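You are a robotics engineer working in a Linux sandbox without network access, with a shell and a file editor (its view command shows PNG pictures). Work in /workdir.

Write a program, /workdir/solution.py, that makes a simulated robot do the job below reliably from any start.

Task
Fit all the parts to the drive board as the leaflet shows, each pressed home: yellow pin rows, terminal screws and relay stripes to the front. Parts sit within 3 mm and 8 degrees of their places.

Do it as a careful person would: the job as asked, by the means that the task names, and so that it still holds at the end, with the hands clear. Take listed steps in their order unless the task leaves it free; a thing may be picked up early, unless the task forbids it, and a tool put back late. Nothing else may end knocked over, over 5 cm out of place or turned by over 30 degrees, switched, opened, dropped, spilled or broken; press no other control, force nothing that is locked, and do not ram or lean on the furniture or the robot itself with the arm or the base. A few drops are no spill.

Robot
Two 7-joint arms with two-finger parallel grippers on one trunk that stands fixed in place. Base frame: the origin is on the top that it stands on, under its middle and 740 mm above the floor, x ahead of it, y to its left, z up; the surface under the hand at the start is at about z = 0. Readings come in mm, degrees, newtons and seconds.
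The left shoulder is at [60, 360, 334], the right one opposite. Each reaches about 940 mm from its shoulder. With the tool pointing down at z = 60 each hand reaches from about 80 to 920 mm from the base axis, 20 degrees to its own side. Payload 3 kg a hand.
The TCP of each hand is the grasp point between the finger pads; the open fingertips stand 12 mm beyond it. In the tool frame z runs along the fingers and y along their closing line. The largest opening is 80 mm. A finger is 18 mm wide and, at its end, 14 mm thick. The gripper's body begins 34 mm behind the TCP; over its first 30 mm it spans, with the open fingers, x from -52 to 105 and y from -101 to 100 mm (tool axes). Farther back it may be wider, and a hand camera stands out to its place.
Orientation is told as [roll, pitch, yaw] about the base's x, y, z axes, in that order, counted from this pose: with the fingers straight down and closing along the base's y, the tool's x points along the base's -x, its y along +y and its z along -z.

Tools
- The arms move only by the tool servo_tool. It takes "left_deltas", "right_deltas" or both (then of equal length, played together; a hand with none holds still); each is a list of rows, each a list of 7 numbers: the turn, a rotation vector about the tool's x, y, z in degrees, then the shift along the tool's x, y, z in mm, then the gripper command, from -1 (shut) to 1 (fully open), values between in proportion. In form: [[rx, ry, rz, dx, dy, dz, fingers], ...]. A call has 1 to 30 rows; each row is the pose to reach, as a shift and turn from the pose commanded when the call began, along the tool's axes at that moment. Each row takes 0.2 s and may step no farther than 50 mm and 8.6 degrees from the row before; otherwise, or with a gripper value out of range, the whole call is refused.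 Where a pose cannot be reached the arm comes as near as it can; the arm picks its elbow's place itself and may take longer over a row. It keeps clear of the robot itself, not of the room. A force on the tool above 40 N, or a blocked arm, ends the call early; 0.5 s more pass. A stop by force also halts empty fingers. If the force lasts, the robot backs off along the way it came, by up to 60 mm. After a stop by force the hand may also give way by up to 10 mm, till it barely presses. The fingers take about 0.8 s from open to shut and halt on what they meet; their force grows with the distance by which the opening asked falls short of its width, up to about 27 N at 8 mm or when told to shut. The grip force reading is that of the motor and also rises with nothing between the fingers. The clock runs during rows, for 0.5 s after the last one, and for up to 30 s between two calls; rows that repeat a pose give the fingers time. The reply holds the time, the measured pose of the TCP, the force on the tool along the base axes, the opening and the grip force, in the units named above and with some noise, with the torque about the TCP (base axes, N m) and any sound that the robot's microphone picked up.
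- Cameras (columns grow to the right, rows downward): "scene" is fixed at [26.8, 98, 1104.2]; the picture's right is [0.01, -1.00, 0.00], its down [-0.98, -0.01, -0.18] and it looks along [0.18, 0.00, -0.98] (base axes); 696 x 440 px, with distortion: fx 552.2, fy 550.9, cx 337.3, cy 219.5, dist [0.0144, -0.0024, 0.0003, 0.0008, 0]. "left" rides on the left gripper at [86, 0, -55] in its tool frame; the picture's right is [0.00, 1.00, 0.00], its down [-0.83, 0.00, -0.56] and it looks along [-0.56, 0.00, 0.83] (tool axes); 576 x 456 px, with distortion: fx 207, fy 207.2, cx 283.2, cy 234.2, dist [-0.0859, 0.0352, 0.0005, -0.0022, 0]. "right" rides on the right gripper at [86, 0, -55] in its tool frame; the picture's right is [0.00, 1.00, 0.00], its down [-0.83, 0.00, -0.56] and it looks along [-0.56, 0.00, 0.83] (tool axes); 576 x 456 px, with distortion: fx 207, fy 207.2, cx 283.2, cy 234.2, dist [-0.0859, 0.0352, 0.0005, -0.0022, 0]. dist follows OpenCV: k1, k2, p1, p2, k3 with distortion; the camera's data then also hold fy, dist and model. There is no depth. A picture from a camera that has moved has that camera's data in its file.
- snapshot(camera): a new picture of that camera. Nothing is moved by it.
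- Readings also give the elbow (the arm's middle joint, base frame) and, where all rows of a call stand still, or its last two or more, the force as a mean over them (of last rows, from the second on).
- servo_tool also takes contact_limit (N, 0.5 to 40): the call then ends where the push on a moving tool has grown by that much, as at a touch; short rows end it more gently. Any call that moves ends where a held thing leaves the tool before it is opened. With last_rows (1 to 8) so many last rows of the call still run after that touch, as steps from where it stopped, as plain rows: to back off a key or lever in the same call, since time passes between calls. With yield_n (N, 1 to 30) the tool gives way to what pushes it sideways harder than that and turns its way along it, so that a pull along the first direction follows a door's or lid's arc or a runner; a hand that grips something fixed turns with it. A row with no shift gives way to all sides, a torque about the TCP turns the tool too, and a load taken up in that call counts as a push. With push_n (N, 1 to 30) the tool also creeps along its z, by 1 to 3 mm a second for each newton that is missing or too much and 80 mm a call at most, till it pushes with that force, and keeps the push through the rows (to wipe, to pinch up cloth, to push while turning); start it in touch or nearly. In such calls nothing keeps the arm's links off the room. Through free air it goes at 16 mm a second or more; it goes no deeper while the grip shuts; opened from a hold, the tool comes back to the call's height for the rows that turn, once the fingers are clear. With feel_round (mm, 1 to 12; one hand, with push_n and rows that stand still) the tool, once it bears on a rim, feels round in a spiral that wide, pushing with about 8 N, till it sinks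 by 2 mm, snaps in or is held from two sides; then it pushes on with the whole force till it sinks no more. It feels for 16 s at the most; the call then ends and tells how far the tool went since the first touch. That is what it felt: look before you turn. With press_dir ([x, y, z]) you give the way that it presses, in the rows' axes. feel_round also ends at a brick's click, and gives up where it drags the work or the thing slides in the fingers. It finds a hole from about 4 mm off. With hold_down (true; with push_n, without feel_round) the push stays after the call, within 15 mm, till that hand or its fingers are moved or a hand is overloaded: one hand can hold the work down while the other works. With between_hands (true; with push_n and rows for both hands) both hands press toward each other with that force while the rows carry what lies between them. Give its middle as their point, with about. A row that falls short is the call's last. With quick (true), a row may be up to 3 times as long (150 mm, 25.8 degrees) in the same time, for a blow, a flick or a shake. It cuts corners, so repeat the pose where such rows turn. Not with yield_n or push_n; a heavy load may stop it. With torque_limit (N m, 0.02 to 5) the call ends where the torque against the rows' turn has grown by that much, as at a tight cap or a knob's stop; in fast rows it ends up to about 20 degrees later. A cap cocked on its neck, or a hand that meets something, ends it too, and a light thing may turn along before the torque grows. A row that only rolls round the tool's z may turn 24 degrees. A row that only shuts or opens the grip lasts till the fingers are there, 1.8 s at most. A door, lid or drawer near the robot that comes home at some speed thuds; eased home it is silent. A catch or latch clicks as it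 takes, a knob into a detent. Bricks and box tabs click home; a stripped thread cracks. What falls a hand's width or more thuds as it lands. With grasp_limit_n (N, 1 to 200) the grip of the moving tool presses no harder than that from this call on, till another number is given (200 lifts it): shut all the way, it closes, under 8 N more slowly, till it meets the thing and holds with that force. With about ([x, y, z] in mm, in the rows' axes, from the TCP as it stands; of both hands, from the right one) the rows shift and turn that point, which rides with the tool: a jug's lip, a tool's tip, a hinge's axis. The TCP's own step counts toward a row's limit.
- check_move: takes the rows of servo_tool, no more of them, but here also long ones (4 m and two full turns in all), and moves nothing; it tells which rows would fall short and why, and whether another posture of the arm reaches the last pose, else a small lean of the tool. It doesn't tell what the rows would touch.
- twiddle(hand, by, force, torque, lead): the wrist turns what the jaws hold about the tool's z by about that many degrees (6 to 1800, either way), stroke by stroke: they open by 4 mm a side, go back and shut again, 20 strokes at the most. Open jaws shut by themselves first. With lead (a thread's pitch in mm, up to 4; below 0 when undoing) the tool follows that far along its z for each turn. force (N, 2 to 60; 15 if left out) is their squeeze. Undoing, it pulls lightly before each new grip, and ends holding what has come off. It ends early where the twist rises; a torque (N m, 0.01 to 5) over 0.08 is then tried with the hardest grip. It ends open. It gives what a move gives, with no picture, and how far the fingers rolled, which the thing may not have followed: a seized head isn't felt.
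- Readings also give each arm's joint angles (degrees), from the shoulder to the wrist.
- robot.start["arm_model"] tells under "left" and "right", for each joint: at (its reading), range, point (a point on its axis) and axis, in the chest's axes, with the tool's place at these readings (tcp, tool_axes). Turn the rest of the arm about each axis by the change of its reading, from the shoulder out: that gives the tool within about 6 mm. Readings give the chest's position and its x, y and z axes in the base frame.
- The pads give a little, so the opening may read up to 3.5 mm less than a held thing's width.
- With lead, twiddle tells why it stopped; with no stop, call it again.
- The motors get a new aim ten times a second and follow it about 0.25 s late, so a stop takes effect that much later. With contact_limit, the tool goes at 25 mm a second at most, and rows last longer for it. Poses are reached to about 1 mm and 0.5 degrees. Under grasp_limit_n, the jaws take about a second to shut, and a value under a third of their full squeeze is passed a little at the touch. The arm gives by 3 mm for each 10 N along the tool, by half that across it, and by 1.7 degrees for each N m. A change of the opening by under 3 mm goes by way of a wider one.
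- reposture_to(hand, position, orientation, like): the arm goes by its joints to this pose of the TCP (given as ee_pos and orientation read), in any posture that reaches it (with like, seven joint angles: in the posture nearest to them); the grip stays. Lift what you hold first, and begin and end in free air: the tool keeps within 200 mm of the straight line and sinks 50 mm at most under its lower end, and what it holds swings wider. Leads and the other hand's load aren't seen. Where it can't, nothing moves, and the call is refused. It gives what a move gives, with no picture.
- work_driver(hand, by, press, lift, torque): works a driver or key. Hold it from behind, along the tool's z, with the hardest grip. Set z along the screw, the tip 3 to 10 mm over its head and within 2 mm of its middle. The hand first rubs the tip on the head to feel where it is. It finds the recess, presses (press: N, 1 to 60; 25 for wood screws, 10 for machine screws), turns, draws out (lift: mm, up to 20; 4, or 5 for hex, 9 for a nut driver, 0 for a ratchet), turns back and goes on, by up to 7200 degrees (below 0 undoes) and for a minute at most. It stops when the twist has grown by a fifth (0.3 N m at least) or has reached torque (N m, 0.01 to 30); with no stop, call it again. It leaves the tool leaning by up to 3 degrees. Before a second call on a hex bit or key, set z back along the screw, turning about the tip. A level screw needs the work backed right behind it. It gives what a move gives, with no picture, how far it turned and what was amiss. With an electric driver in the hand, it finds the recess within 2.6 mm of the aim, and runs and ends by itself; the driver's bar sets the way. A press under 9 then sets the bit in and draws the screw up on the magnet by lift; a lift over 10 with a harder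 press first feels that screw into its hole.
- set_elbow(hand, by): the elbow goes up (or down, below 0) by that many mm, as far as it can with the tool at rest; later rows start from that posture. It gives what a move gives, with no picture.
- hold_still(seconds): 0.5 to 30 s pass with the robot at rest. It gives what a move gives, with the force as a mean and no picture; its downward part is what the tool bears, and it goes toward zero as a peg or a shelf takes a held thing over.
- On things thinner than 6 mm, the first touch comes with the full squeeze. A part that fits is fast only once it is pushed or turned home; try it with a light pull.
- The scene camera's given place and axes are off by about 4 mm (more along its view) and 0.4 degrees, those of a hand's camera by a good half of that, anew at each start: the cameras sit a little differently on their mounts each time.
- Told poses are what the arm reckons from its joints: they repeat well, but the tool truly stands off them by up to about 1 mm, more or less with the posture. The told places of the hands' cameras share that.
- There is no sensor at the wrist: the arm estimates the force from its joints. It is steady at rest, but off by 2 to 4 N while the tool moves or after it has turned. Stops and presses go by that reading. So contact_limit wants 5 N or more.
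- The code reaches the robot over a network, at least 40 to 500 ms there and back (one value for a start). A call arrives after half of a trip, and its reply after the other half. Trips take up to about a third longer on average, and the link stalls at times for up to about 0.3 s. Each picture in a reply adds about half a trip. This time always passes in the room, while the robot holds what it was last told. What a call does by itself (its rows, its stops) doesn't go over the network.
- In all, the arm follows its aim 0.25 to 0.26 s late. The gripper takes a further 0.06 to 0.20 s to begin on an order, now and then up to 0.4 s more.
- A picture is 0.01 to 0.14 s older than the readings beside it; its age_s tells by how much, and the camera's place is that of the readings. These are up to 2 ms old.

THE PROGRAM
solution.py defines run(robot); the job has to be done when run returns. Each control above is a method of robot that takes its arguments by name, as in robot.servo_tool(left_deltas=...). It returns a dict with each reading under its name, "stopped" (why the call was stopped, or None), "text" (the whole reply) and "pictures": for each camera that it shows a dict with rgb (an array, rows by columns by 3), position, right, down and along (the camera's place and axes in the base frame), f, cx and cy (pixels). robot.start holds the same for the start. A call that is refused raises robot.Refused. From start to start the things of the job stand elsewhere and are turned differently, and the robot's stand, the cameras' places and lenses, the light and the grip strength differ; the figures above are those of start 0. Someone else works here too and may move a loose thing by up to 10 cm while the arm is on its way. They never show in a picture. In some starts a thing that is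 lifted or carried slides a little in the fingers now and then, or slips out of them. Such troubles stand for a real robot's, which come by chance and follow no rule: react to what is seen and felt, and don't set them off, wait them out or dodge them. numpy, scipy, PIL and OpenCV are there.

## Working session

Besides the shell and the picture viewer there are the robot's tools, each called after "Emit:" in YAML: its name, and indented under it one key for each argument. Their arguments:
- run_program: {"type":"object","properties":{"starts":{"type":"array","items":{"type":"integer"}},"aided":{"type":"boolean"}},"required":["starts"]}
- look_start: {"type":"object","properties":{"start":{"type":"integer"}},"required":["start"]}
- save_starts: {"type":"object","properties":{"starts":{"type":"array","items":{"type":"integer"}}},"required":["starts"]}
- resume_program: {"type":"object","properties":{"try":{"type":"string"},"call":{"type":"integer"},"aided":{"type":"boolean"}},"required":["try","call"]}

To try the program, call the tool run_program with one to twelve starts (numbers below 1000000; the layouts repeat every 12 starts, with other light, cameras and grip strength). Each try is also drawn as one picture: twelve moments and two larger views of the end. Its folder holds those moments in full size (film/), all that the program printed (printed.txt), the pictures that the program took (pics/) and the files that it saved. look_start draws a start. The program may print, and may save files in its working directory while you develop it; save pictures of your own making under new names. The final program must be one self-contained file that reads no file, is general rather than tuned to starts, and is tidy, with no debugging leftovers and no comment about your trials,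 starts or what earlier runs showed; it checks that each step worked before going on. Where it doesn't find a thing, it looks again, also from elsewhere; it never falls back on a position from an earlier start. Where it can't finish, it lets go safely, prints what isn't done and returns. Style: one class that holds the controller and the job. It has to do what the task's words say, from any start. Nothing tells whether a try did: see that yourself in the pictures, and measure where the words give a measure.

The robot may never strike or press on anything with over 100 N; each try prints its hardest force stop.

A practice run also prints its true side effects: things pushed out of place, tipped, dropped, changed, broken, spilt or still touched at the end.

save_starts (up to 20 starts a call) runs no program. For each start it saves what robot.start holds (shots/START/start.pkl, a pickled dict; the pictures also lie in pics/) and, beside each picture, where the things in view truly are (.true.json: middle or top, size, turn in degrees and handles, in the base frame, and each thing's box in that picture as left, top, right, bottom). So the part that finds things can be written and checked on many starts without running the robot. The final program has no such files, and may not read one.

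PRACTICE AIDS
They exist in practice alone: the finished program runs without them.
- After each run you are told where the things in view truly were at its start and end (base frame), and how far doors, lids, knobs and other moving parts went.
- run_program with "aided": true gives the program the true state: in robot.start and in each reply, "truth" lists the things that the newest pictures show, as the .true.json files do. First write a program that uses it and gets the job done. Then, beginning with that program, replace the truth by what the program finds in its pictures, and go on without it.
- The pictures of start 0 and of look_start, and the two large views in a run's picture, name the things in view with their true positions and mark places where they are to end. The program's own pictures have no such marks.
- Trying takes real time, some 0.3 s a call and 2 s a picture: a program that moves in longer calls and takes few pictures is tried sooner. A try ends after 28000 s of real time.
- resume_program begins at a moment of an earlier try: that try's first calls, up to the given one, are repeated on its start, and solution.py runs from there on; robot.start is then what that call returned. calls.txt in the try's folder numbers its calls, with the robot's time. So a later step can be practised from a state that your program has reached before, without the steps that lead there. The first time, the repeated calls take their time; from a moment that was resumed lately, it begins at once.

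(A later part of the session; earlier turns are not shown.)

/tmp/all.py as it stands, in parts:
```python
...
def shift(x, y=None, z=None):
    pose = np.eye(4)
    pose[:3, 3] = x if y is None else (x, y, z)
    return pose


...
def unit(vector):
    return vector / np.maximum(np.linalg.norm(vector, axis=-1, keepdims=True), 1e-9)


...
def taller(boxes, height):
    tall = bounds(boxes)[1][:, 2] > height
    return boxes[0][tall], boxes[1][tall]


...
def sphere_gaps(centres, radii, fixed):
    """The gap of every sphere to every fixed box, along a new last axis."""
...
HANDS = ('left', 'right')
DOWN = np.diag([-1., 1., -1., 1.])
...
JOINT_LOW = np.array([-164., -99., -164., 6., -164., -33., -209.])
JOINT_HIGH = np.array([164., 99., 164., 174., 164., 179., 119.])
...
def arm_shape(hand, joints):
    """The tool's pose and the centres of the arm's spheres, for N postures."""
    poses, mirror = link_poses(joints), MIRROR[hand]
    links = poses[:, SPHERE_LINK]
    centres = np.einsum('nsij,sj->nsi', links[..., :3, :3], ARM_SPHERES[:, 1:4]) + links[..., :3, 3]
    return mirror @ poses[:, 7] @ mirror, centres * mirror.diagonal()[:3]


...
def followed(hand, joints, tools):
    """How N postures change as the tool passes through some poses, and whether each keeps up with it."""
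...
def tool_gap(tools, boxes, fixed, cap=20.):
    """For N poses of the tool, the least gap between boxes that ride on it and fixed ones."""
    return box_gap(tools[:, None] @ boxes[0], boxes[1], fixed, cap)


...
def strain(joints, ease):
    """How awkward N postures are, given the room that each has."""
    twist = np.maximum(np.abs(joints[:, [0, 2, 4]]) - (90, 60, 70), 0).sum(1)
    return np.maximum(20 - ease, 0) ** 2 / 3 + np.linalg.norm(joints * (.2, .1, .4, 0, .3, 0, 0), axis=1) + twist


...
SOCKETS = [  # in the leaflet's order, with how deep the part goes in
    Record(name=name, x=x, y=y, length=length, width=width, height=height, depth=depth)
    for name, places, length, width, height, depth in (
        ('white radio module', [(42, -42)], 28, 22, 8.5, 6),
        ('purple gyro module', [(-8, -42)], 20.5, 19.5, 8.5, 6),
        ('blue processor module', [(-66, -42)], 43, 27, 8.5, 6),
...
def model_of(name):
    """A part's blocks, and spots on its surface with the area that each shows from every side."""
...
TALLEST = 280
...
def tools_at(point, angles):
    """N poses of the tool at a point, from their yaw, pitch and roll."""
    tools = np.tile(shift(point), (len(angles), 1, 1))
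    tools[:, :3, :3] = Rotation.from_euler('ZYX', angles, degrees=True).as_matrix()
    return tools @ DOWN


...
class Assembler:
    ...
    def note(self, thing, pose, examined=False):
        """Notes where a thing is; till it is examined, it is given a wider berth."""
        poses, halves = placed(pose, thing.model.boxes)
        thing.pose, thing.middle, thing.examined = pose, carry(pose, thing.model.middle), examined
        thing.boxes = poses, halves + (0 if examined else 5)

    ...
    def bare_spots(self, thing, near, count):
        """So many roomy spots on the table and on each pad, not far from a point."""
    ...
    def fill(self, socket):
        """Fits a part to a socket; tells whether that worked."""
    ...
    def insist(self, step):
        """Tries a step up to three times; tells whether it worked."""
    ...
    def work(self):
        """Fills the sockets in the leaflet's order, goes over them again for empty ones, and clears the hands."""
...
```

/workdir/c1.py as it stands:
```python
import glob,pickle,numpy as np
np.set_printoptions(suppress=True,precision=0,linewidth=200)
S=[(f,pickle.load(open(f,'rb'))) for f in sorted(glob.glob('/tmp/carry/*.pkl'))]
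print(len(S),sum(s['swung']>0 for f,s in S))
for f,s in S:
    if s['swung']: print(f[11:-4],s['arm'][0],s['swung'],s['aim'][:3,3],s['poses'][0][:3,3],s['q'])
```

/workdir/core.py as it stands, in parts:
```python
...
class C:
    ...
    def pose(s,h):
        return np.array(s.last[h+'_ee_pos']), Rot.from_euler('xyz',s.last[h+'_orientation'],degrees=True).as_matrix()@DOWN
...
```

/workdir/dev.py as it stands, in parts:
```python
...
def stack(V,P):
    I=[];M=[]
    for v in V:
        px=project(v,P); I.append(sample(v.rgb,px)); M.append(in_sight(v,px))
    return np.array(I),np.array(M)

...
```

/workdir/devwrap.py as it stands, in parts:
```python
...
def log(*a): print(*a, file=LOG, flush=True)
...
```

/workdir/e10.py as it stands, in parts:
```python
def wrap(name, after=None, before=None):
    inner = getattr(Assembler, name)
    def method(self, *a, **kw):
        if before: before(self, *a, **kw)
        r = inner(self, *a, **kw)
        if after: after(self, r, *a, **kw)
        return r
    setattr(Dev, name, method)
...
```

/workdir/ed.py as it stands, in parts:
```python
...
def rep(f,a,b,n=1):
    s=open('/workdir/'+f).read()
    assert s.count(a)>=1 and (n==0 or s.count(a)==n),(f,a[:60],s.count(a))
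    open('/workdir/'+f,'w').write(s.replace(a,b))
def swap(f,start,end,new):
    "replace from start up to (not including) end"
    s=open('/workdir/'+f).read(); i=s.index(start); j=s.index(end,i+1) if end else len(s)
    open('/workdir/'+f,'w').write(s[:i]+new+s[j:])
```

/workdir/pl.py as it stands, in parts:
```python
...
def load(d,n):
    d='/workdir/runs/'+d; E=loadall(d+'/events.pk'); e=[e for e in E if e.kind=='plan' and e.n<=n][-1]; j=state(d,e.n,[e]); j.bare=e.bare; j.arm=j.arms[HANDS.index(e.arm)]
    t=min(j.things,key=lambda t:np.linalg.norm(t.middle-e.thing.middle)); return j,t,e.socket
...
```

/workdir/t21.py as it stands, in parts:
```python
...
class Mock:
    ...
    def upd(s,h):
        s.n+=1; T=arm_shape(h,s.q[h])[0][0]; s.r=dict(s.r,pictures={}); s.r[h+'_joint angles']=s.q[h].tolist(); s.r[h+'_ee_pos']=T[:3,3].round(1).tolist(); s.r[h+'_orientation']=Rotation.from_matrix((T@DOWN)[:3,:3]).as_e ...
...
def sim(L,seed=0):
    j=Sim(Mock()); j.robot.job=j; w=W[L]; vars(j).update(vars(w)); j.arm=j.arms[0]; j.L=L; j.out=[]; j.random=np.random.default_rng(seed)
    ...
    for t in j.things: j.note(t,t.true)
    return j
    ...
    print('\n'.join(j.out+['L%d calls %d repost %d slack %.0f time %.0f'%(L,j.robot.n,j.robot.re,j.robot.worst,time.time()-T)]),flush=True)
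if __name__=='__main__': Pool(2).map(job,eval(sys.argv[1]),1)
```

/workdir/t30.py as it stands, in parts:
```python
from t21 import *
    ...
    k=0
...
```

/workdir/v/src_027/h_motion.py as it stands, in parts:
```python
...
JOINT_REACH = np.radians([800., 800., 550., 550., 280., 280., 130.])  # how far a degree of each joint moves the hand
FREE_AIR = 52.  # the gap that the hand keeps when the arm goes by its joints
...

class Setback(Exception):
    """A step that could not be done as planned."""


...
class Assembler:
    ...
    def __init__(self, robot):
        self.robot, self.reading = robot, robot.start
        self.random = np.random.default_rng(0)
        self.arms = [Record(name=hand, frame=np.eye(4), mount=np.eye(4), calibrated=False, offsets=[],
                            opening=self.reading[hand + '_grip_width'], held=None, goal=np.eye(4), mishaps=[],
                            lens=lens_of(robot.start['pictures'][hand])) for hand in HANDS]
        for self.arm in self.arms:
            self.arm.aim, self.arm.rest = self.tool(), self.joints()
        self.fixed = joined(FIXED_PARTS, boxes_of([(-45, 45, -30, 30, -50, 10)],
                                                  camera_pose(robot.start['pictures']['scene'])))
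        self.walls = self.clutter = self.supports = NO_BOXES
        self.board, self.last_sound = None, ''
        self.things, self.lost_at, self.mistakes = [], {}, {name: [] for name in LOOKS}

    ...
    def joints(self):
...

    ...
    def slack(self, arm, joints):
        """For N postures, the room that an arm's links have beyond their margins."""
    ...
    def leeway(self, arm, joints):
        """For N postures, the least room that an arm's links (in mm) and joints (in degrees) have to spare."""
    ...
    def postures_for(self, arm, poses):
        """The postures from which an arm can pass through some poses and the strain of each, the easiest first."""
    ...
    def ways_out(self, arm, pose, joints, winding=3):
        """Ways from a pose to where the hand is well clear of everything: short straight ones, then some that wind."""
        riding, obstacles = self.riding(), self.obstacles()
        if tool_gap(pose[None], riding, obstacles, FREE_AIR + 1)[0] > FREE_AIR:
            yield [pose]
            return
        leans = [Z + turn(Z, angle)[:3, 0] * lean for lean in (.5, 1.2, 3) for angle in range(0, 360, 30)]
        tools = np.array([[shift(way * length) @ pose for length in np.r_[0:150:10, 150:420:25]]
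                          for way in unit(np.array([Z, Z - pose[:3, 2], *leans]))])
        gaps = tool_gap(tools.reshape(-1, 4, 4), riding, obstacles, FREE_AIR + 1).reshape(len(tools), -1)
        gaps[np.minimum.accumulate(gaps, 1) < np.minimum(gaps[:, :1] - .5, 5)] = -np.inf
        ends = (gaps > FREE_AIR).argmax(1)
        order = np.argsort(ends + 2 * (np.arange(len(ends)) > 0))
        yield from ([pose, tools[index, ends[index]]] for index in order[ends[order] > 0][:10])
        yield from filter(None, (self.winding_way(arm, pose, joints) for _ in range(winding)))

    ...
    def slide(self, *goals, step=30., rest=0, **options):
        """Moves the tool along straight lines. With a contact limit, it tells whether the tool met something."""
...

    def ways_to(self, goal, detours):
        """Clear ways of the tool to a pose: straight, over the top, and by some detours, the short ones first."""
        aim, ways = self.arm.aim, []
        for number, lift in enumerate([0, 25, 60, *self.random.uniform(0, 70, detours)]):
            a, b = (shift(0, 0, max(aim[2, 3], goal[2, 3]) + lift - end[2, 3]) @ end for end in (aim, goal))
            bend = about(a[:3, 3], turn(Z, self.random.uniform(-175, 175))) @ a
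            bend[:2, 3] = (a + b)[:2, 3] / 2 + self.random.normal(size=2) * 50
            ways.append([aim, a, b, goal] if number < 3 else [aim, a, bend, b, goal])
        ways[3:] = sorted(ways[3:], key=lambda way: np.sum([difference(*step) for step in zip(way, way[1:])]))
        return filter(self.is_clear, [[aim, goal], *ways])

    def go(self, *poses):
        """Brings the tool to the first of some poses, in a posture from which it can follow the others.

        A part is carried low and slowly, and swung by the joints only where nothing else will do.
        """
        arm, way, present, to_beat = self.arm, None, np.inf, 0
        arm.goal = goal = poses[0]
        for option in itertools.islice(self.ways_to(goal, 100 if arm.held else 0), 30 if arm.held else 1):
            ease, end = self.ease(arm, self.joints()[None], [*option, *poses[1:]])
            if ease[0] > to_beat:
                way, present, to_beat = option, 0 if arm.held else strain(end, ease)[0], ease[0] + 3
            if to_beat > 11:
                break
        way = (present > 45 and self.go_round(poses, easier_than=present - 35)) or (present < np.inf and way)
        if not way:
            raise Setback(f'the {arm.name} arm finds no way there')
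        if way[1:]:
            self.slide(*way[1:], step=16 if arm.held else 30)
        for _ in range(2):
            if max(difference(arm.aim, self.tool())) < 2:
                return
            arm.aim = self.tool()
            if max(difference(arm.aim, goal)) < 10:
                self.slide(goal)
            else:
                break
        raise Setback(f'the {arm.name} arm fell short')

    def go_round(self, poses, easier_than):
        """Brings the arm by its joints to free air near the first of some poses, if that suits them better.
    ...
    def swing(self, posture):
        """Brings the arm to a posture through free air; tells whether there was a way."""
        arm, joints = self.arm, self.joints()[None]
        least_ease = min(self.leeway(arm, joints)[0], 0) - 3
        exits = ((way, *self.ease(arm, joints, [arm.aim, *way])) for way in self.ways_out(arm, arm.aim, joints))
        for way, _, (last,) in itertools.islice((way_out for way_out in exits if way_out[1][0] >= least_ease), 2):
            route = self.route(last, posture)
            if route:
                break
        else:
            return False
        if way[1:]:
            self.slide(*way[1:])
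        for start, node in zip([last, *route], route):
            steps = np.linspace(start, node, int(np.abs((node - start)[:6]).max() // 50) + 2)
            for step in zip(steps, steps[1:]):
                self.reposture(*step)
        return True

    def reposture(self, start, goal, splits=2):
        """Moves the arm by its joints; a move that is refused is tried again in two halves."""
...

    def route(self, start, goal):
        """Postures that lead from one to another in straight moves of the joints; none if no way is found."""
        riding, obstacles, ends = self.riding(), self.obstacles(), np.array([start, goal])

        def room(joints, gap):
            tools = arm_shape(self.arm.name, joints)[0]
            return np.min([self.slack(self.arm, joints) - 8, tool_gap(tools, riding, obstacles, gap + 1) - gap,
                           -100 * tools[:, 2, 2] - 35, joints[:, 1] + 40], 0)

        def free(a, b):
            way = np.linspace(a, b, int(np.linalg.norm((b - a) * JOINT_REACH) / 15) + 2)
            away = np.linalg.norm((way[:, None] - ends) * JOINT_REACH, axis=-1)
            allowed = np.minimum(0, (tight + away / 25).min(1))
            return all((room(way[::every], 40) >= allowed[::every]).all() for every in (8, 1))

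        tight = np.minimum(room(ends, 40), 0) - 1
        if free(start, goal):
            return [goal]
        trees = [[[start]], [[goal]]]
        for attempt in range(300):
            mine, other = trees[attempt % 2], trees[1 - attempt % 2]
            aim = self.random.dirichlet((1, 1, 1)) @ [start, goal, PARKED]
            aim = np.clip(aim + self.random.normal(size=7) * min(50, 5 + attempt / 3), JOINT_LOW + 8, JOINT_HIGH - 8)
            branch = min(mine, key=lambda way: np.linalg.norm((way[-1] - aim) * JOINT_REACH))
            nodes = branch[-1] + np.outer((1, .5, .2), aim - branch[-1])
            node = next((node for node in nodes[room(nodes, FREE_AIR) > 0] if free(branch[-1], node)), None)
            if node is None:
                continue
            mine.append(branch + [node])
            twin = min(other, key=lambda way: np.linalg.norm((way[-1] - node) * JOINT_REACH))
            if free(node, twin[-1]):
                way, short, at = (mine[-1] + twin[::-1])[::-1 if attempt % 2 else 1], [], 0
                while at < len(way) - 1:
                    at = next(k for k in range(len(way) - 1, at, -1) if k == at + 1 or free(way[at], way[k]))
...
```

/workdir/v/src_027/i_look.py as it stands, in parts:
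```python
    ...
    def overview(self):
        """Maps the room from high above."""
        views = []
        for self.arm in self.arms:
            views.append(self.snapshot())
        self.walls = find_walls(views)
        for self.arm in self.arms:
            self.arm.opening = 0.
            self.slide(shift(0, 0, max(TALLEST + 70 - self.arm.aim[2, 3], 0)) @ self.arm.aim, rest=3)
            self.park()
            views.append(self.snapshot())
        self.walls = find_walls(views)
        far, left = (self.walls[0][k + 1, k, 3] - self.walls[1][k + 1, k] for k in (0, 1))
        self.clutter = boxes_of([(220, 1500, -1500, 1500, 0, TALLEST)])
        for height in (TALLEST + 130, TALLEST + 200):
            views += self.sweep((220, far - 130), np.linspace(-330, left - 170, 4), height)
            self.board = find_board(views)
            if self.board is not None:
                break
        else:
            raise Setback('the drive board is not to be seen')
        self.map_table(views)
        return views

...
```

```bash
cd /workdir && cat > a.py <<'EOF'
from ed import *
rep('src/h_motion.py','''    def ways_to(self, goal, detours):
        """Clear ways of the tool to a pose: straight, over the top, and by some detours, the short ones first."""
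        aim, ways = self.arm.aim, []
''','''    def ways_between(self, aim, goal, detours):
        """Clear ways of the tool to a pose: straight, over the top, and by some detours, the short ones first."""
        ways = []
''')
swap('src/h_motion.py','    def go(self, *poses):','        if way[1:]:\n            self.slide(*way[1:], step=16','''    def easiest_way(self, poses):
        """The way to the first of some poses after which the arm most easily follows the others, and its strain."""
        arm, way, present, to_beat = self.arm, None, np.inf, 0
        options = self.ways_between(arm.aim, poses[0], 100 if arm.held else 0)
        for option in itertools.islice(options, 30 if arm.held else 1):
            ease, end = self.ease(arm, self.joints()[None], [*option, *poses[1:]])
            if ease[0] > to_beat:
                way, present, to_beat = option, 0 if arm.held else strain(end, ease)[0], ease[0] + 3
            if to_beat > 11:
                break
        return way, present

    def swivels(self, joints, pose):
        """The postures that the arm can pass, one way round and the other, while the tool stays at a pose."""
        arm, track = self.arm, [np.array([joints, joints])]
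        heading = np.outer((1, -1), self.random.normal(size=7))
        for _ in range(40):
            track.append(followed(arm.name, track[-1] + 10 * unit(heading), pose[None])[0][:, 0])
            heading = track[-1] - track[-2]
        for way in np.stack(track, 1):
            ease = self.leeway(arm, way)
            yield way[np.minimum.accumulate(ease) >= min(ease[0], 5)]

    def swivel_for(self, poses):
        """Carries a part to low over open ground and there swivels the arm to suit some poses, if that helps."""
        arm, best, to_beat, spots = self.arm, None, 0, self.bare_spots(self.arm.held.thing, poses[0][:3, 3], 4)
        riding, obstacles = self.riding(), self.obstacles()
        for trial in range(80 * bool(spots)):
            angles = self.random.normal(size=3) * np.array([1.5, .3, .3]) * (10 + trial)
            tool = tools_at(spots[trial // 2 % len(spots)], [angles])[0] @ DOWN
            tool[:3, :3] = tool[:3, :3] @ (poses[0], arm.aim)[trial % 2][:3, :3]
            tools = [shift(0, 0, height) for height in range(70, 150, 8)] @ tool
            for halt in tools[tool_gap(tools, riding, obstacles, FREE_AIR + 1) > FREE_AIR][:1]:
                for way in itertools.islice(self.ways_between(arm.aim, halt, 0), 2):
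                    (ease,), (joints,) = self.ease(arm, self.joints()[None], way)
                    if ease > to_beat:
                        break
                else:
                    continue
                for track, onward in itertools.product(self.swivels(joints, halt),
                                                       itertools.islice(self.ways_between(halt, poses[0], 0), 2)):
                    eases = np.minimum(self.ease(arm, track[::2], [*onward, *poses[1:]])[0], ease + 8)
                    if min(eases.max(), ease) > to_beat:
                        best, to_beat = (way, track[:2 * eases.argmax() + 1]), min(eases.max(), ease) + 1
            if to_beat > 8 - trial / 10:
                break
        if best:
            way, track = best
            self.slide(*way[1:], step=16)
            for step in itertools.pairwise(track[np.linspace(0, len(track) - 1, (len(track) + 6) // 4).astype(int)]):
                self.reposture(*step)
        return bool(best)

    def go(self, *poses):
        """Brings the tool to the first of some poses, in a posture from which it can follow the others.

        A part is carried low and slowly, and swung by the joints only where nothing else will do.
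        """
        arm, goal = self.arm, poses[0]
        arm.goal, (way, present) = goal, self.easiest_way(poses)
        for _ in range(2):
            if arm.held and not way and self.swivel_for(poses):
                way, present = self.easiest_way(poses)
        way = (present > 45 and self.go_round(poses, easier_than=present - 35)) or way
        if not way:
            raise Setback(f'the {arm.name} arm finds no way there')
''')
EOF
python3 a.py; python3 --version; python3 c1.py; cat /tmp/t30.log; cat > c2.py <<'EOF'
from t21 import *
def mk(f):
    s=pickle.load(open(f,'rb')); j=sim(s['L'],1)
    for t,(n,p,b) in zip(j.things,s['things']): t.model=model_of(n); j.note(t,p,True); t.boxes=b
    j.arm=j.arms[HANDS.index(s['arm'])]; r=j.robot; r.q[s['arm']]=s['q']; r.r[s['arm']+'_grip_width']=j.w=s['w']; j.reading=r.upd(s['arm']); j.arm.aim=s['aim']; j.arm.opening=0.
    j.arm.held=Record(model=model_of(s['name']),pose=s['pose'],thing=[t for t in j.things if not len(t.boxes[0])][0])
    return j,s
def one(f):
    j,s=mk(f)
    if not s['swung']: return
    t0=time.time(); o=''
    for w in itertools.islice(j.ways_between(s['aim'],s['poses'][0],100),10):
        q,st=j.postures_for(j.arm,[*s['pick'],*w,s['poses'][1]]); o+=' %.0f'%st.min(initial=np.inf)
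    t1=time.time()
    r=j.swivel_for(s['poses']); w=j.easiest_way(s['poses'])[0]
    print(f[11:-4],s['arm'][0],s['aim'][:3,3].round(),s['q'].round(),'>',j.postures_for(j.arm,s['poses'])[0][:1].round(),'fore',o,'%.0fs'%(t1-t0),'swivel',r,bool(w),j.arm.aim[:3,3].round(),j.robot.re,'%.0fs'%(time.time()-t1),flush=True)
if __name__=='__main__':
    for f in sorted(glob.glob('/tmp/carry/%s.pkl'%sys.argv[1])): one(f)
EOF
timeout 100 python3 c2.py '0_0*'
```

```text
Python 3.13.15
18 5
0_01 l 6 [417. 499.  50.] [278. 150.  74.] [ 47.  29. -47. 155.  60.   6.  28.]
0_03 r 3 [441. 359.  57.] [328. 228.  81.] [ 82.  67. -28.  67.   9.  34.  47.]
0_07 l 4 [ 296. -267.   45.] [325.  50.  73.] [ 43.  47.  25. 104.  51.  28.  62.]
7_01 l 5 [185. 646.  49.] [228. 236.  73.] [-137.  -75.  107.  164.  105.   66.  -29.]
7_03 l 5 [503. 552.  49.] [229. 298.  73.] [-48.  24.  19. 141. -24.  13.  -6.]
Not done: a white radio module is not fitted.
Not done: a red driver module is not fitted.
Not done: a yellow blade fuse is not fitted.
L0 white radi [194 424   6] FAIL 8c 6s 
L0 purple gyr [417 501   6]  50c 19s | l y c8.9 w2.3 [-15 0.3 s26]>[-15 1.2 s108] !swung
L0 red driver [445 360  11]  39c 8s | r y c4.6 w1.7 [-25 0.5 s17]>[-25 0.9 s17] !swung
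L0 red driver [328 224  35] FAIL 10c 3s 
L0 yellow bla [417  45   2] FAIL 0c 1s 
L0 red blade  [ 290 -274    2]  50c 8s | l x c12.3 w3.5 [41 2.6 s19]>[-45 1.4 s116] !swung
L0 calls 552 repost 91 slack 2 time 117
0_01 l [417. 499.  50.] [ 47.  29. -47. 155.  60.   6.  28.] > [[ -22.   21.   71.  156.  123.  -11. -168.]] fore  1s swivel False False [417. 499.  50.] 0 5s
0_03 r [441. 359.  57.] [ 82.  67. -28.  67.   9.  34.  47.] > [[  53.   52.   21.   78.  -25.   78. -189.]] fore  inf inf inf inf inf inf inf inf inf inf 1s swivel True True [168. -40. 118.] 1 7s
0_07 l [ 296. -267.   45.] [ 43.  47.  25. 104.  51.  28.  62.] > [[ 121.   28.  -62.  150. -103.   17. -192.]] fore  inf inf inf inf inf inf inf inf inf inf 1s swivel False False [ 296. -267.   45.] 0 9s
```

```bash
cd /workdir && cp v/src_027/h_motion.py src/h_motion.py && cat > a.py <<'EOF'
from ed import *
f='src/h_motion.py'
rep(f,'''            bend[:2, 3] = (a + b)[:2, 3] / 2 + self.random.normal(size=2) * 50
            ways.append([aim, a, b, goal] if number < 3 else [aim, a, bend, b, goal])
''','''            bends = np.array([a, bend, b] if number % 2 else [bend])
            bends[:, :2, 3] = (a + b)[:2, 3] / 2 + self.random.normal(size=2) * (50 + 30 * (number % 2))
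            ways.append([aim, a, b, goal] if number < 3 else [aim, a, *bends, b, goal])
''')
rep(f,'self.ways_to(goal, 100 if arm.held else 0), 30 if arm.held else 1)','self.ways_to(goal, 160 if arm.held else 0), 80 if arm.held else 1)')
rep(f,'''        for start, node in zip([last, *route], route):
''','''        route = self.lowered([last, *route]) if arm.held else route
        for start, node in zip([last, *route], route):
''')
swap(f,'    def route(self, start, goal):','        def free(a, b):','''    def room(self, joints, gap):
        """For N postures of a swing, the room that the arm has to spare, and the hand beyond a gap."""
        tools = arm_shape(self.arm.name, joints)[0]
        return np.min([self.slack(self.arm, joints) - 8, -100 * tools[:, 2, 2] - 35, joints[:, 1] + 40,
                       tool_gap(tools, self.riding(), self.obstacles(), gap + 1) - gap], 0)

    def lowered(self, route):
        """A route in short steps that keeps low and away from tall things, so that a part can't fall far."""
        way = np.concatenate([route[:1], *[joint_steps(*step, 40)[1:] for step in zip(route, route[1:])]])
        tall, scales = taller(self.obstacles(), 70), np.linspace(0, 1, 12)[:, None]
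        for number, spread in enumerate(np.geomspace(20, 5, 160) if len(way) > 3 else ()):
            index = np.arange(1 + number % 2, len(way) - 1, 2)
            middles = (way[index - 1, None] + way[index + 1, None]) / 2
            trials = way[index, None] + scales * (middles - way[index, None]
                                                  + self.random.normal(size=(12, 7)) * spread / JOINT_REACH)
            joints = np.clip(trials.reshape(-1, 7), JOINT_LOW + 3, JOINT_HIGH - 3)
            places = arm_shape(self.arm.name, joints)[0][:, :3, 3]
            berth = sphere_gaps(places * (1, 1, 0) + 15 * Z, 0, tall).min(-1, initial=160)
            risk = places[:, 2] - berth - 30 * np.minimum(self.room(joints, FREE_AIR), 0)
            costs = risk.reshape(-1, 12) + (((trials - middles) * JOINT_REACH) ** 2).sum(-1) / 20
            way[index] = joints[costs.argmin(1) + 12 * np.arange(len(index))]
        return list(way[1:])

    def route(self, start, goal):
        """Postures that lead from one to another in straight moves of the joints; none if no way is found."""
        ends = np.array([start, goal])

''')
rep(f,'way = np.linspace(a, b, int(np.linalg.norm((b - a) * JOINT_REACH) / 15) + 2)','way = joint_steps(a, b, 15)')
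rep(f,'(room(way[::every], 40)','(self.room(way[::every], 40)')
rep(f,'np.minimum(room(ends, 40), 0)','np.minimum(self.room(ends, 40), 0)')
rep(f,'nodes[room(nodes, FREE_AIR) > 0]','nodes[self.room(nodes, FREE_AIR) > 0]')
rep(f,'''

class Setback(Exception):''','''

def joint_steps(start, goal, length):
    """Postures from one to another, so many that the hand moves by about a length at most between them."""
    return np.linspace(start, goal, int(np.linalg.norm((goal - start) * JOINT_REACH) / length) + 2)


class Setback(Exception):''')
rep('src/i_look.py','''            self.slide(shift(0, 0, max(TALLEST + 70 - self.arm.aim[2, 3], 0)) @ self.arm.aim, rest=3)
''','''            raised = shift(0, 0, max(TALLEST + 70 - self.arm.aim[2, 3], 0)) @ self.arm.aim
            self.slide(raised, shift(min(520 - raised[0, 3], 0), 0, 0) @ raised, rest=3)  # clear of the far wall
''')
EOF
python3 a.py; python3 c1.py; cat > c3.py <<'EOF'
from c2 import *
def one(f):
    j,s=mk(f)
    if not s['swung']: return
    t0=time.time(); lo=j.lowered; o=[]
    def low(r):
        t1=time.time(); n=lo(r); dt=time.time()-t1
        for w in (np.concatenate([joint_steps(a,b,40) for a,b in zip(r,r[1:])]),np.array([r[0],*n])):
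            P=arm_shape(j.arm.name,w)[0][:,:3,3]; fine=np.concatenate([joint_steps(a,b,15) for a,b in zip(w,w[1:])]); d=np.linalg.norm(np.diff(P,axis=0),axis=1)
            b=sphere_gaps(P*(1,1,0)+15*Z,0,taller(j.obstacles(),70)).min(-1)
            o.append('\n    n%d z %.0f>%.0f mean %.0f max %.0f berth mean %.0f min %.0f step mean %.0f max %.0f dq %.0f room %.0f %.0f'%(len(w),P[0,2],P[-1,2],P[:,2].mean(),P[:,2].max(),b.mean(),b.min(),d.mean(),d.max(),abs(np.diff(w,axis=0)).max(),j.room(w,FREE_AIR).min(),j.room(fine,40).min()))
        o.append(' %.0fs'%dt); return n
    j.lowered=low
    try: j.go(*s['poses'])
    except Setback as e: o.append(str(e))
    print(f[11:-4],s['arm'][0],s['aim'][:3,3].round(),j.robot.re,'%.0fs'%(time.time()-t0),''.join(o),flush=True)
if __name__=='__main__':
    Pool(int(sys.argv[2])).map(one,sorted(glob.glob('/tmp/carry/%s.pkl'%sys.argv[1])),1)
EOF
pkill -f t30.py; timeout 100 python3 c3.py '[07]_*' 2
```

```text
22 9
0_01 l 6 [417. 499.  50.] [278. 150.  74.] [ 47.  29. -47. 155.  60.   6.  28.]
0_03 r 3 [441. 359.  57.] [328. 228.  81.] [ 82.  67. -28.  67.   9.  34.  47.]
0_07 l 4 [ 296. -267.   45.] [325.  50.  73.] [ 43.  47.  25. 104.  51.  28.  62.]
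6_02 l 6 [380. 547.  61.] [380. 534.  62.] [-30.  36.  -1. 116.   2.  88.   0.]
6_03 l 5 [370. 557.  63.] [278. 298.  76.] [ -37.   12.   -2.  152.   52.   37. -153.]
6_04 l 4 [305. 584.  64.] [278. 348.  73.] [ -53.    6.    9.  164.  -11.   15. -192.]
6_05 l 6 [444. 633.  49.] [278. 405.  73.] [ 29.  42. -57. 136.  66.  38.  96.]
7_01 l 5 [185. 646.  49.] [228. 236.  73.] [-137.  -75.  107.  164.  105.   66.  -29.]
7_03 l 5 [503. 552.  49.] [229. 298.  73.] [-48.  24.  19. 141. -24.  13.  -6.]
0_03 r [441. 359.  57.] 0 2s 
0_01 l [417. 499.  50.] 102 13s 
    n106 z 185>104 mean 153 max 202 berth mean 168 min 95 step mean 10 max 30 dq 5 room -5 1
    n103 z 185>104 mean 107 max 185 berth mean 189 min 97 step mean 8 max 58 dq 8 room -0 1 11s
0_07 l [ 296. -267.   45.] 56 10s 
    n58 z 99>113 mean 231 max 395 berth mean 133 min 80 step mean 13 max 24 dq 6 room -11 1
    n57 z 99>113 mean 102 max 116 berth mean 192 min 80 step mean 8 max 40 dq 9 room -0 1 6s
7_03 l [503. 552.  49.] 65 9s 
    n68 z 206>108 mean 227 max 320 berth mean 50 min 0 step mean 11 max 33 dq 5 room -7 0
    n66 z 206>108 mean 136 max 206 berth mean 149 min 91 step mean 12 max 74 dq 7 room 0 -0 6s
7_01 l [185. 646.  49.] 76 10s 
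    n80 z 113>103 mean 303 max 543 berth mean 78 min 0 step mean 20 max 30 dq 4 room -32 -32
    n77 z 113>103 mean 181 max 360 berth mean 126 min 0 step mean 18 max 83 dq 8 room -32 -32 8s
```

```bash
cd /workdir && cat > a.py <<'EOF'
from ed import *
f='src/h_motion.py'
rep(f,'joint_steps(*step, 40)[1:]','joint_steps(*step, 60)[1:]')
rep(f,'np.geomspace(20, 5, 160)','np.geomspace(30, 6, 160)')
rep(f,'.sum(-1) / 20\n','.sum(-1) / 30\n')
rep(f,'''        return list(way[1:])
''','''        steps = np.diff(np.c_[way / 20, arm_shape(self.arm.name, way)[0][:, :3, 3] / 50], axis=0)
        to_go = np.linalg.norm(steps, axis=1)[::-1].cumsum()[::-1]
        return [*way[1:-1][np.diff(to_go.astype(int)) < 0], way[-1]]
''')
rep(f,'''        order = np.argsort(ends + 2 * (np.arange(len(ends)) > 0))
''','''        numbers = np.arange(len(ends))
        order = np.argsort(ends + 2 * (numbers > 0) + bool(arm.held) * tools[numbers, ends, 2, 3] / 10)
''')
EOF
python3 a.py; timeout 200 python3 c3.py '*' 2; cat mk.sh; wc e10.py; tail -30 e10.py
```

```text
0_03 r [441. 359.  57.] 0 2s 
0_01 l [417. 499.  50.] 27 12s 
    n106 z 185>104 mean 153 max 202 berth mean 168 min 95 step mean 10 max 30 dq 5 room -5 1
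    n28 z 185>104 mean 110 max 185 berth mean 187 min 97 step mean 27 max 65 dq 14 room -0 1 10s
0_07 l [ 296. -267.   45.] 20 9s 
    n60 z 84>113 mean 223 max 384 berth mean 135 min 112 step mean 12 max 22 dq 5 room -10 1
    n21 z 84>113 mean 98 max 115 berth mean 200 min 113 step mean 19 max 55 dq 24 room -0 1 5s
6_02 l [380. 547.  61.] 11 10s 
    n56 z 93>112 mean 105 max 142 berth mean 180 min 163 step mean 4 max 8 dq 2 room -5 1
    n12 z 93>112 mean 94 max 112 berth mean 187 min 166 step mean 16 max 32 dq 14 room 0 1 4s
6_03 l [370. 557.  63.] 28 13s 
    n91 z 93>106 mean 370 max 657 berth mean 70 min 1 step mean 24 max 39 dq 5 room -7 1
    n29 z 93>106 mean 125 max 182 berth mean 180 min 154 step mean 35 max 69 dq 13 room 0 1 8s
6_04 l [305. 584.  64.] 13 5s 
    n27 z 94>109 mean 110 max 117 berth mean 178 min 164 step mean 12 max 24 dq 6 room 1 1
    n14 z 94>109 mean 94 max 109 berth mean 198 min 165 step mean 21 max 35 dq 19 room 0 1 2s
6_05 l [444. 633.  49.] 18 6s 
    n69 z 87>109 mean 136 max 230 berth mean 94 min 35 step mean 8 max 19 dq 5 room -12 1
    n19 z 87>109 mean 98 max 109 berth mean 169 min 132 step mean 17 max 44 dq 18 room 0 1 5s
7_01 l [185. 646.  49.] 28 7s 
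    n80 z 113>103 mean 303 max 543 berth mean 78 min 0 step mean 20 max 30 dq 4 room -32 -32
    n29 z 113>103 mean 214 max 360 berth mean 96 min 0 step mean 47 max 121 dq 11 room -32 -32 5s
7_03 l [503. 552.  49.] 19 7s 
    n68 z 206>108 mean 227 max 320 berth mean 50 min 0 step mean 11 max 33 dq 5 room -7 0
    n20 z 206>108 mean 127 max 206 berth mean 145 min 91 step mean 38 max 97 dq 20 room 0 -1 4s
cat src/*.py devwrap.py truthlit.py "$1" > solution.py
  50  459 3809 e10.py
    for t in j.things:
        if not t.examined and not getattr(t, 'told', 0): t.told = 1; log('STOCK', t.model.name, t.middle, '%.1f' % t.merit)
wrap('take_stock', stock)
wrap('fill', before=lambda j, s: log('FILL', s.name, s.x, s.y), after=lambda j, r, s: log('FILLED' if r else 'UNFILLED', s.name))
wrap('pick', before=lambda j, t, m: log('PLAN', desc(m)))
wrap('shove', before=lambda j, t, k: log('NUDGE', t.model.name, t.middle, k.arm.name, k.push, 'c%.1f o%.0f t%.0f' % (k.cost, k.opening, tilt(k.way[1]))))
wrap('drag', before=lambda j, t, k: log('NUDGE DRAG', t.model.name, t.middle, k.arm.name, carry(k.way[2] @ inverse(k.way[1]), t.middle), 'tw%.0f t%.0f' % (rotation_vector(k.way[2] @ inverse(k.way[1]))[2], tilt(k.way[1]))))
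wrap('move_on', before=lambda j, t, s: j.event('plan', thing=t, socket=s, bare=j.bare, arm=j.arm.name, joints=[j.reading[h + '_joint angles'] for h in HANDS]))
def again(j, f, view, model, pose, doubt, axes=np.eye(4)):
    T = j.tool(); d = inverse(T)[:3, :3] @ (carry(f.pose, model.middle) - carry(pose, model.middle)); r = inverse(T)[:3, :3] @ rotation_vector(f.pose @ inverse(pose))
    log('AGAIN', 'held' if j.arm.held else '', 'd', d, 'r', r, 'e%.1f c%.1f' % (f.edges, f.colour), versus(j, model, f.pose))
    j.event('again', view=view, model=model, pose=pose, fit=f, tool=T, width=j.width(), held=bool(j.arm.held), truth=j.robot.truth)
wrap('seen_again', again)
wrap('board_offset', lambda j, r, v: log('OFFSET', r.round(2), len(find_labels(v, j.board, 3))))
wrap('push', lambda j, r, d: log('PUSHED %.1f' % (j.top - r[2, 3]), j.last_sound), lambda j, d: (setattr(j, 'top', j.tool()[2, 3]), log('PUSH', d, 0)))
wrap('lower', lambda j, r, g: log('LOWERED %.1f' % r))
wrap('press', before=lambda j, t, s: log('PRESS'))
wrap('calibrate', lambda j, r: log('CAL', j.arm.name, show(j.arm.frame), show(j.arm.mount), show(j.board)))
_fitted = fitted
def fitted(model, views, middle, others, random, expected):
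    f = _fitted(model, views, middle, others, random, expected)
    log('FIT', model.name, 'e%.1f c%.1f r%.2f a%.0f' % (f.edges, f.colour, f.rival, f.amiss), 'rest' * f.resting, versus(JOB, model, f.pose))
    JOB.event('fit', views=views, middle=middle, fit=f, expected=expected, model=model, truth=JOB.robot.truth)
    return f
def run(robot):
    global JOB
    JOB = Dev(robot)
    try: JOB.work()
    except Exception:
        import traceback; log(traceback.format_exc()); raise
```

```bash
cd /workdir && pgrep -af "t30|c3.py" ; diff v/src_027/h_motion.py src/h_motion.py; diff v/src_027/i_look.py src/i_look.py; head -22 e10.py; cat sb.sh
```

```text
13a14,18
> def joint_steps(start, goal, length):
>     """Postures from one to another, so many that the hand moves by about a length at most between them."""
>     return np.linspace(start, goal, int(np.linalg.norm((goal - start) * JOINT_REACH) / length) + 2)
> 
> 
149c154,155
<         order = np.argsort(ends + 2 * (np.arange(len(ends)) > 0))
---
>         numbers = np.arange(len(ends))
>         order = np.argsort(ends + 2 * (numbers > 0) + bool(arm.held) * tools[numbers, ends, 2, 3] / 10)
189,190c195,197
<             bend[:2, 3] = (a + b)[:2, 3] / 2 + self.random.normal(size=2) * 50
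<             ways.append([aim, a, b, goal] if number < 3 else [aim, a, bend, b, goal])
---
>             bends = np.array([a, bend, b] if number % 2 else [bend])
>             bends[:, :2, 3] = (a + b)[:2, 3] / 2 + self.random.normal(size=2) * (50 + 30 * (number % 2))
>             ways.append([aim, a, b, goal] if number < 3 else [aim, a, *bends, b, goal])
201c208
<         for option in itertools.islice(self.ways_to(goal, 100 if arm.held else 0), 30 if arm.held else 1):
---
>         for option in itertools.islice(self.ways_to(goal, 160 if arm.held else 0), 80 if arm.held else 1):
246a254
>         route = self.lowered([last, *route]) if arm.held else route
270a279,303
>     def room(self, joints, gap):
>         """For N postures of a swing, the room that the arm has to spare, and the hand beyond a gap."""
>         tools = arm_shape(self.arm.name, joints)[0]
>         return np.min([self.slack(self.arm, joints) - 8, -100 * tools[:, 2, 2] - 35, joints[:, 1] + 40,
>                        tool_gap(tools, self.riding(), self.obstacles(), gap + 1) - gap], 0)
> 
>     def lowered(self, route):
>         """A route in short steps that keeps low and away from tall things, so that a part can't fall far."""
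>         way = np.concatenate([route[:1], *[joint_steps(*step, 60)[1:] for step in zip(route, route[1:])]])
>         tall, scales = taller(self.obstacles(), 70), np.linspace(0, 1, 12)[:, None]
>         for number, spread in enumerate(np.geomspace(30, 6, 160) if len(way) > 3 else ()):
>             index = np.arange(1 + number % 2, len(way) - 1, 2)
>             middles = (way[index - 1, None] + way[index + 1, None]) / 2
>             trials = way[index, None] + scales * (middles - way[index, None]
>                                                   + self.random.normal(size=(12, 7)) * spread / JOINT_REACH)
>             joints = np.clip(trials.reshape(-1, 7), JOINT_LOW + 3, JOINT_HIGH - 3)
>             places = arm_shape(self.arm.name, joints)[0][:, :3, 3]
>             berth = sphere_gaps(places * (1, 1, 0) + 15 * Z, 0, tall).min(-1, initial=160)
>             risk = places[:, 2] - berth - 30 * np.minimum(self.room(joints, FREE_AIR), 0)
>             costs = risk.reshape(-1, 12) + (((trials - middles) * JOINT_REACH) ** 2).sum(-1) / 30
>             way[index] = joints[costs.argmin(1) + 12 * np.arange(len(index))]
>         steps = np.diff(np.c_[way / 20, arm_shape(self.arm.name, way)[0][:, :3, 3] / 50], axis=0)
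>         to_go = np.linalg.norm(steps, axis=1)[::-1].cumsum()[::-1]
>         return [*way[1:-1][np.diff(to_go.astype(int)) < 0], way[-1]]
> 
273,278c306
<         riding, obstacles, ends = self.riding(), self.obstacles(), np.array([start, goal])
< 
<         def room(joints, gap):
<             tools = arm_shape(self.arm.name, joints)[0]
<             return np.min([self.slack(self.arm, joints) - 8, tool_gap(tools, riding, obstacles, gap + 1) - gap,
<                            -100 * tools[:, 2, 2] - 35, joints[:, 1] + 40], 0)
---
>         ends = np.array([start, goal])
281c309
<             way = np.linspace(a, b, int(np.linalg.norm((b - a) * JOINT_REACH) / 15) + 2)
---
>             way = joint_steps(a, b, 15)
284c312
<             return all((room(way[::every], 40) >= allowed[::every]).all() for every in (8, 1))
---
>             return all((self.room(way[::every], 40) >= allowed[::every]).all() for every in (8, 1))
286c314
<         tight = np.minimum(room(ends, 40), 0) - 1
---
>         tight = np.minimum(self.room(ends, 40), 0) - 1
296c324
<             node = next((node for node in nodes[room(nodes, FREE_AIR) > 0] if free(branch[-1], node)), None)
---
>             node = next((node for node in nodes[self.room(nodes, FREE_AIR) > 0] if free(branch[-1], node)), None)
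116c116,117
<             self.slide(shift(0, 0, max(TALLEST + 70 - self.arm.aim[2, 3], 0)) @ self.arm.aim, rest=3)
---
>             raised = shift(0, 0, max(TALLEST + 70 - self.arm.aim[2, 3], 0)) @ self.arm.aim
>             self.slide(raised, shift(min(520 - raised[0, 3], 0), 0, 0) @ raised, rest=3)  # clear of the far wall

def wrap(name, after=None, before=None):
    inner = getattr(Assembler, name)
    def method(self, *a, **kw):
        if before: before(self, *a, **kw)
        r = inner(self, *a, **kw)
        if after: after(self, r, *a, **kw)
        return r
    setattr(Dev, name, method)
def yt(P): return np.degrees([np.arctan2(P[1, 0], P[0, 0]), np.arccos(np.clip(P[2, 2], -1, 1))])
def versus(j, model, pose):
    c = carry(pose, model.middle); T = [t for t in j.robot.truth or [] if t['name'] == model.name]
    t = min(T, key=lambda t: np.linalg.norm(c - t['centre']), default=None)
    return '%s %s' % (c.round(1), yt(pose).round(1)) + (' TRUE %s %s %s' % (t['centre'], t['yaw'], t['tilt']) if t else '')
def tilt(T): return np.degrees(np.arccos(min(1, -T[2, 2]))) * np.sign(T[2, 0])
def desc(p):
    g = p.start.grasps; i = p.index; G = g.poses[i]
    return '%s %s c%.1f w%.1f width %.1f G %s [%.0f %.1f s%.0f]>[%.0f %.1f s%.0f]' % (p.arm.name, 'xyz'[np.abs(G[:3, 1]).argmax()], p.cost, g.weakness[i], g.width[i], G[:3, 3], *[x for s in (p.start, p.goal) for x in (tilt(s.pose @ G), s.costs[i], s.strains[p.arm.name, g.way[i]])]) + (' skew%d' % p.start.skew if p.start.skew else '') + (' SOCKET' if p.goal.in_socket else ' @%s t%.0f' % (p.goal.pose[:3, 3].round().astype(int), yt(p.goal.pose)[1]))
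def stock(j, r, views):
    j.event('stock', views=views, truth=j.robot.truth)
    for t in j.things:
        if not t.examined and not getattr(t, 'told', 0): t.told = 1; log('STOCK', t.model.name, t.middle, '%.1f' % t.merit)
# setbacks per start of a run: sh sb.sh 019
for d in runs/$1_start*; do b=${d#runs/}; echo "== $b $(grep '  #' $d/log.txt | tail -1 | sed 's/.* t / t /') pushes $(grep -c '^PUSHED' $d/log.txt) plans $(grep -c '^PLAN' $d/log.txt)"; python3 lt.py $b | grep "SETBACK\|PRESS\|UNFILLED\|NUDGE\|Error" | sed 's/SETBACK //; s/stopped in row.*hand): //; s/; the commanded.*//' | cut -c1-120 | uniq -c -f1 | sed 's/^ *//' | head -${2:-16}; done
```

```bash
cd /workdir && cat > a.py <<'EOF'
from ed import *
rep('src/h_motion.py','np.minimum(self.room(joints, FREE_AIR), 0)','np.minimum(self.room(joints, FREE_AIR + 6), 0)')
s=open('e10.py').read()
s=s.replace("def run(robot):","""wrap('reposture', lambda j, r, a, b, *k: j.arm.held and log('HELDSTEP', j.tool()[:3, 3].round(), 'dq %.0f miss %.0f' % (abs(b - a).max(), abs(j.joints() - b).max()), k, j.reading['time']))
def run(robot):""").replace("try: JOB.work()","try: JOB.insist(JOB.survey); [JOB.fill(s) for s in SOCKETS[:2]]")
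open('e11.py','w').write(s)
EOF
python3 a.py && sh mk.sh e11.py && python3 -c "import solution"
```

```text
(no output)
```

Emit:
run_program:
  starts: [174,175]
  aided: true

```text
start 174: the program ran to its end; ended at 554 s after 331 calls; force stops 0; side effects: none; picture: runs/028_start174/film.png
truly, at the start (base frame, mm): blue processor module middle [444.0, 633.0, 7.0], turned -4.0 degrees; purple gyro module middle [305.0, 584.0, 19.0], turned 21.0 degrees; white radio module middle [209.0, 608.0, 6.0], turned -63.0 degrees; red driver module middle [205.0, 564.0, 11.0], turned 68.0 degrees; green terminal plug middle [401.0, 217.0, 16.0], turned -173.0 degrees; red driver module middle [242.0, 737.0, 4.0], turned -180.0 degrees; green terminal plug middle [460.0, 247.0, 10.0], turned -111.0 degrees; red driver module middle [395.0, 468.0, 17.0], turned -99.0 degrees; green terminal plug middle [87.0, 225.0, 10.0], turned 123.0 degrees; orange terminal plug middle [418.0, 182.0, 10.0], turned 74.0 degrees; black relay middle [346.0, 94.0, 23.0], turned -91.0 degrees; black relay middle [346.0, 42.0, 23.0], turned 89.0 degrees; red blade fuse middle [383.0, 115.0, 2.0], turned 81.0 degrees; blue blade fuse middle [456.0, 148.0, 2.0], turned -160.0 degrees; yellow blade fuse middle [411.0, 336.0, 6.0], turned 171.0 degrees; module pad middle [320.0, 602.0, 7.0], turned -90.0 degrees
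truly, at the end (base frame, mm): blue processor module middle [444.0, 633.0, 7.0], turned -4.0 degrees; purple gyro module middle [278.0, 348.0, 28.0], turned -90.0 degrees; white radio module middle [278.0, 298.0, 30.0], turned -90.0 degrees; red driver module middle [205.0, 564.0, 11.0], turned 68.0 degrees; green terminal plug middle [401.0, 217.0, 16.0], turned -173.0 degrees; red driver module middle [242.0, 737.0, 4.0], turned -180.0 degrees; green terminal plug middle [460.0, 247.0, 10.0], turned -111.0 degrees; red driver module middle [395.0, 468.0, 17.0], turned -99.0 degrees; green terminal plug middle [87.0, 225.0, 10.0], turned 123.0 degrees; orange terminal plug middle [418.0, 182.0, 10.0], turned 74.0 degrees; black relay middle [346.0, 94.0, 23.0], turned -91.0 degrees; black relay middle [346.0, 42.0, 23.0], turned 89.0 degrees; red blade fuse middle [383.0, 115.0, 2.0], turned 81.0 degrees; blue blade fuse middle [456.0, 148.0, 2.0], turned -160.0 degrees; yellow blade fuse middle [411.0, 336.0, 6.0], turned 171.0 degrees; slotted pad middle [290.0, 43.0, 8.0], turned -91.0 degrees

start 175: the program ran to its end; ended at 835 s after 378 calls; force stops 0; side effects: none; picture: runs/028_start175/film.png
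truly, at the start (base frame, mm): purple gyro module middle [410.0, 472.0, 5.0], turned 142.0 degrees; white radio module middle [185.0, 658.0, 6.0], turned -87.0 degrees; red driver module middle [366.0, 526.0, 11.0], turned 97.0 degrees; green terminal plug middle [449.0, -75.0, 10.0], turned 166.0 degrees; red driver module middle [297.0, 498.0, 25.0], turned -137.0 degrees; green terminal plug middle [149.0, 256.0, 10.0], turned -135.0 degrees; red driver module middle [229.0, 593.0, 25.0], turned -38.0 degrees; green terminal plug middle [228.0, -104.0, 10.0], turned -116.0 degrees; orange terminal plug middle [379.0, 324.0, 10.0], turned -49.0 degrees; black relay middle [353.0, 91.0, 23.0], turned -92.0 degrees; black relay middle [351.0, 39.0, 23.0], turned 88.0 degrees; red blade fuse middle [42.0, 218.0, 2.0], turned 44.0 degrees; blue blade fuse middle [198.0, 148.0, 8.0], turned 151.0 degrees; yellow blade fuse middle [128.0, -65.0, 2.0], turned 31.0 degrees; module pad middle [274.0, 540.0, 7.0], turned -88.0 degrees; leaflet middle [520.0, 198.0, 133.0], turned -93.0 degrees
truly, at the end (base frame, mm): blue processor module middle [84.0, 582.0, 7.0], turned 104.0 degrees; purple gyro module middle [228.0, 298.0, 28.0], turned -90.0 degrees; white radio module middle [228.0, 248.0, 31.0], turned -90.0 degrees; red driver module middle [366.0, 526.0, 11.0], turned 97.0 degrees; green terminal plug middle [449.0, -75.0, 10.0], turned 166.0 degrees; red driver module middle [297.0, 498.0, 25.0], turned -137.0 degrees; green terminal plug middle [149.0, 256.0, 10.0], turned -135.0 degrees; green terminal plug middle [228.0, -104.0, 10.0], turned -116.0 degrees; orange terminal plug middle [379.0, 324.0, 10.0], turned -49.0 degrees; black relay middle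 [353.0, 91.0, 23.0], turned -92.0 degrees; black relay middle [351.0, 39.0, 23.0], turned 88.0 degrees; red blade fuse middle [42.0, 218.0, 2.0], turned 44.0 degrees; blue blade fuse middle [198.0, 148.0, 8.0], turned 151.0 degrees; yellow blade fuse middle [128.0, -65.0, 2.0], turned 31.0 degrees; leaflet middle [520.0, 198.0, 133.0], turned -93.0 degrees; module pad middle [274.0, 540.0, 7.0], turned -88.0 degrees
```

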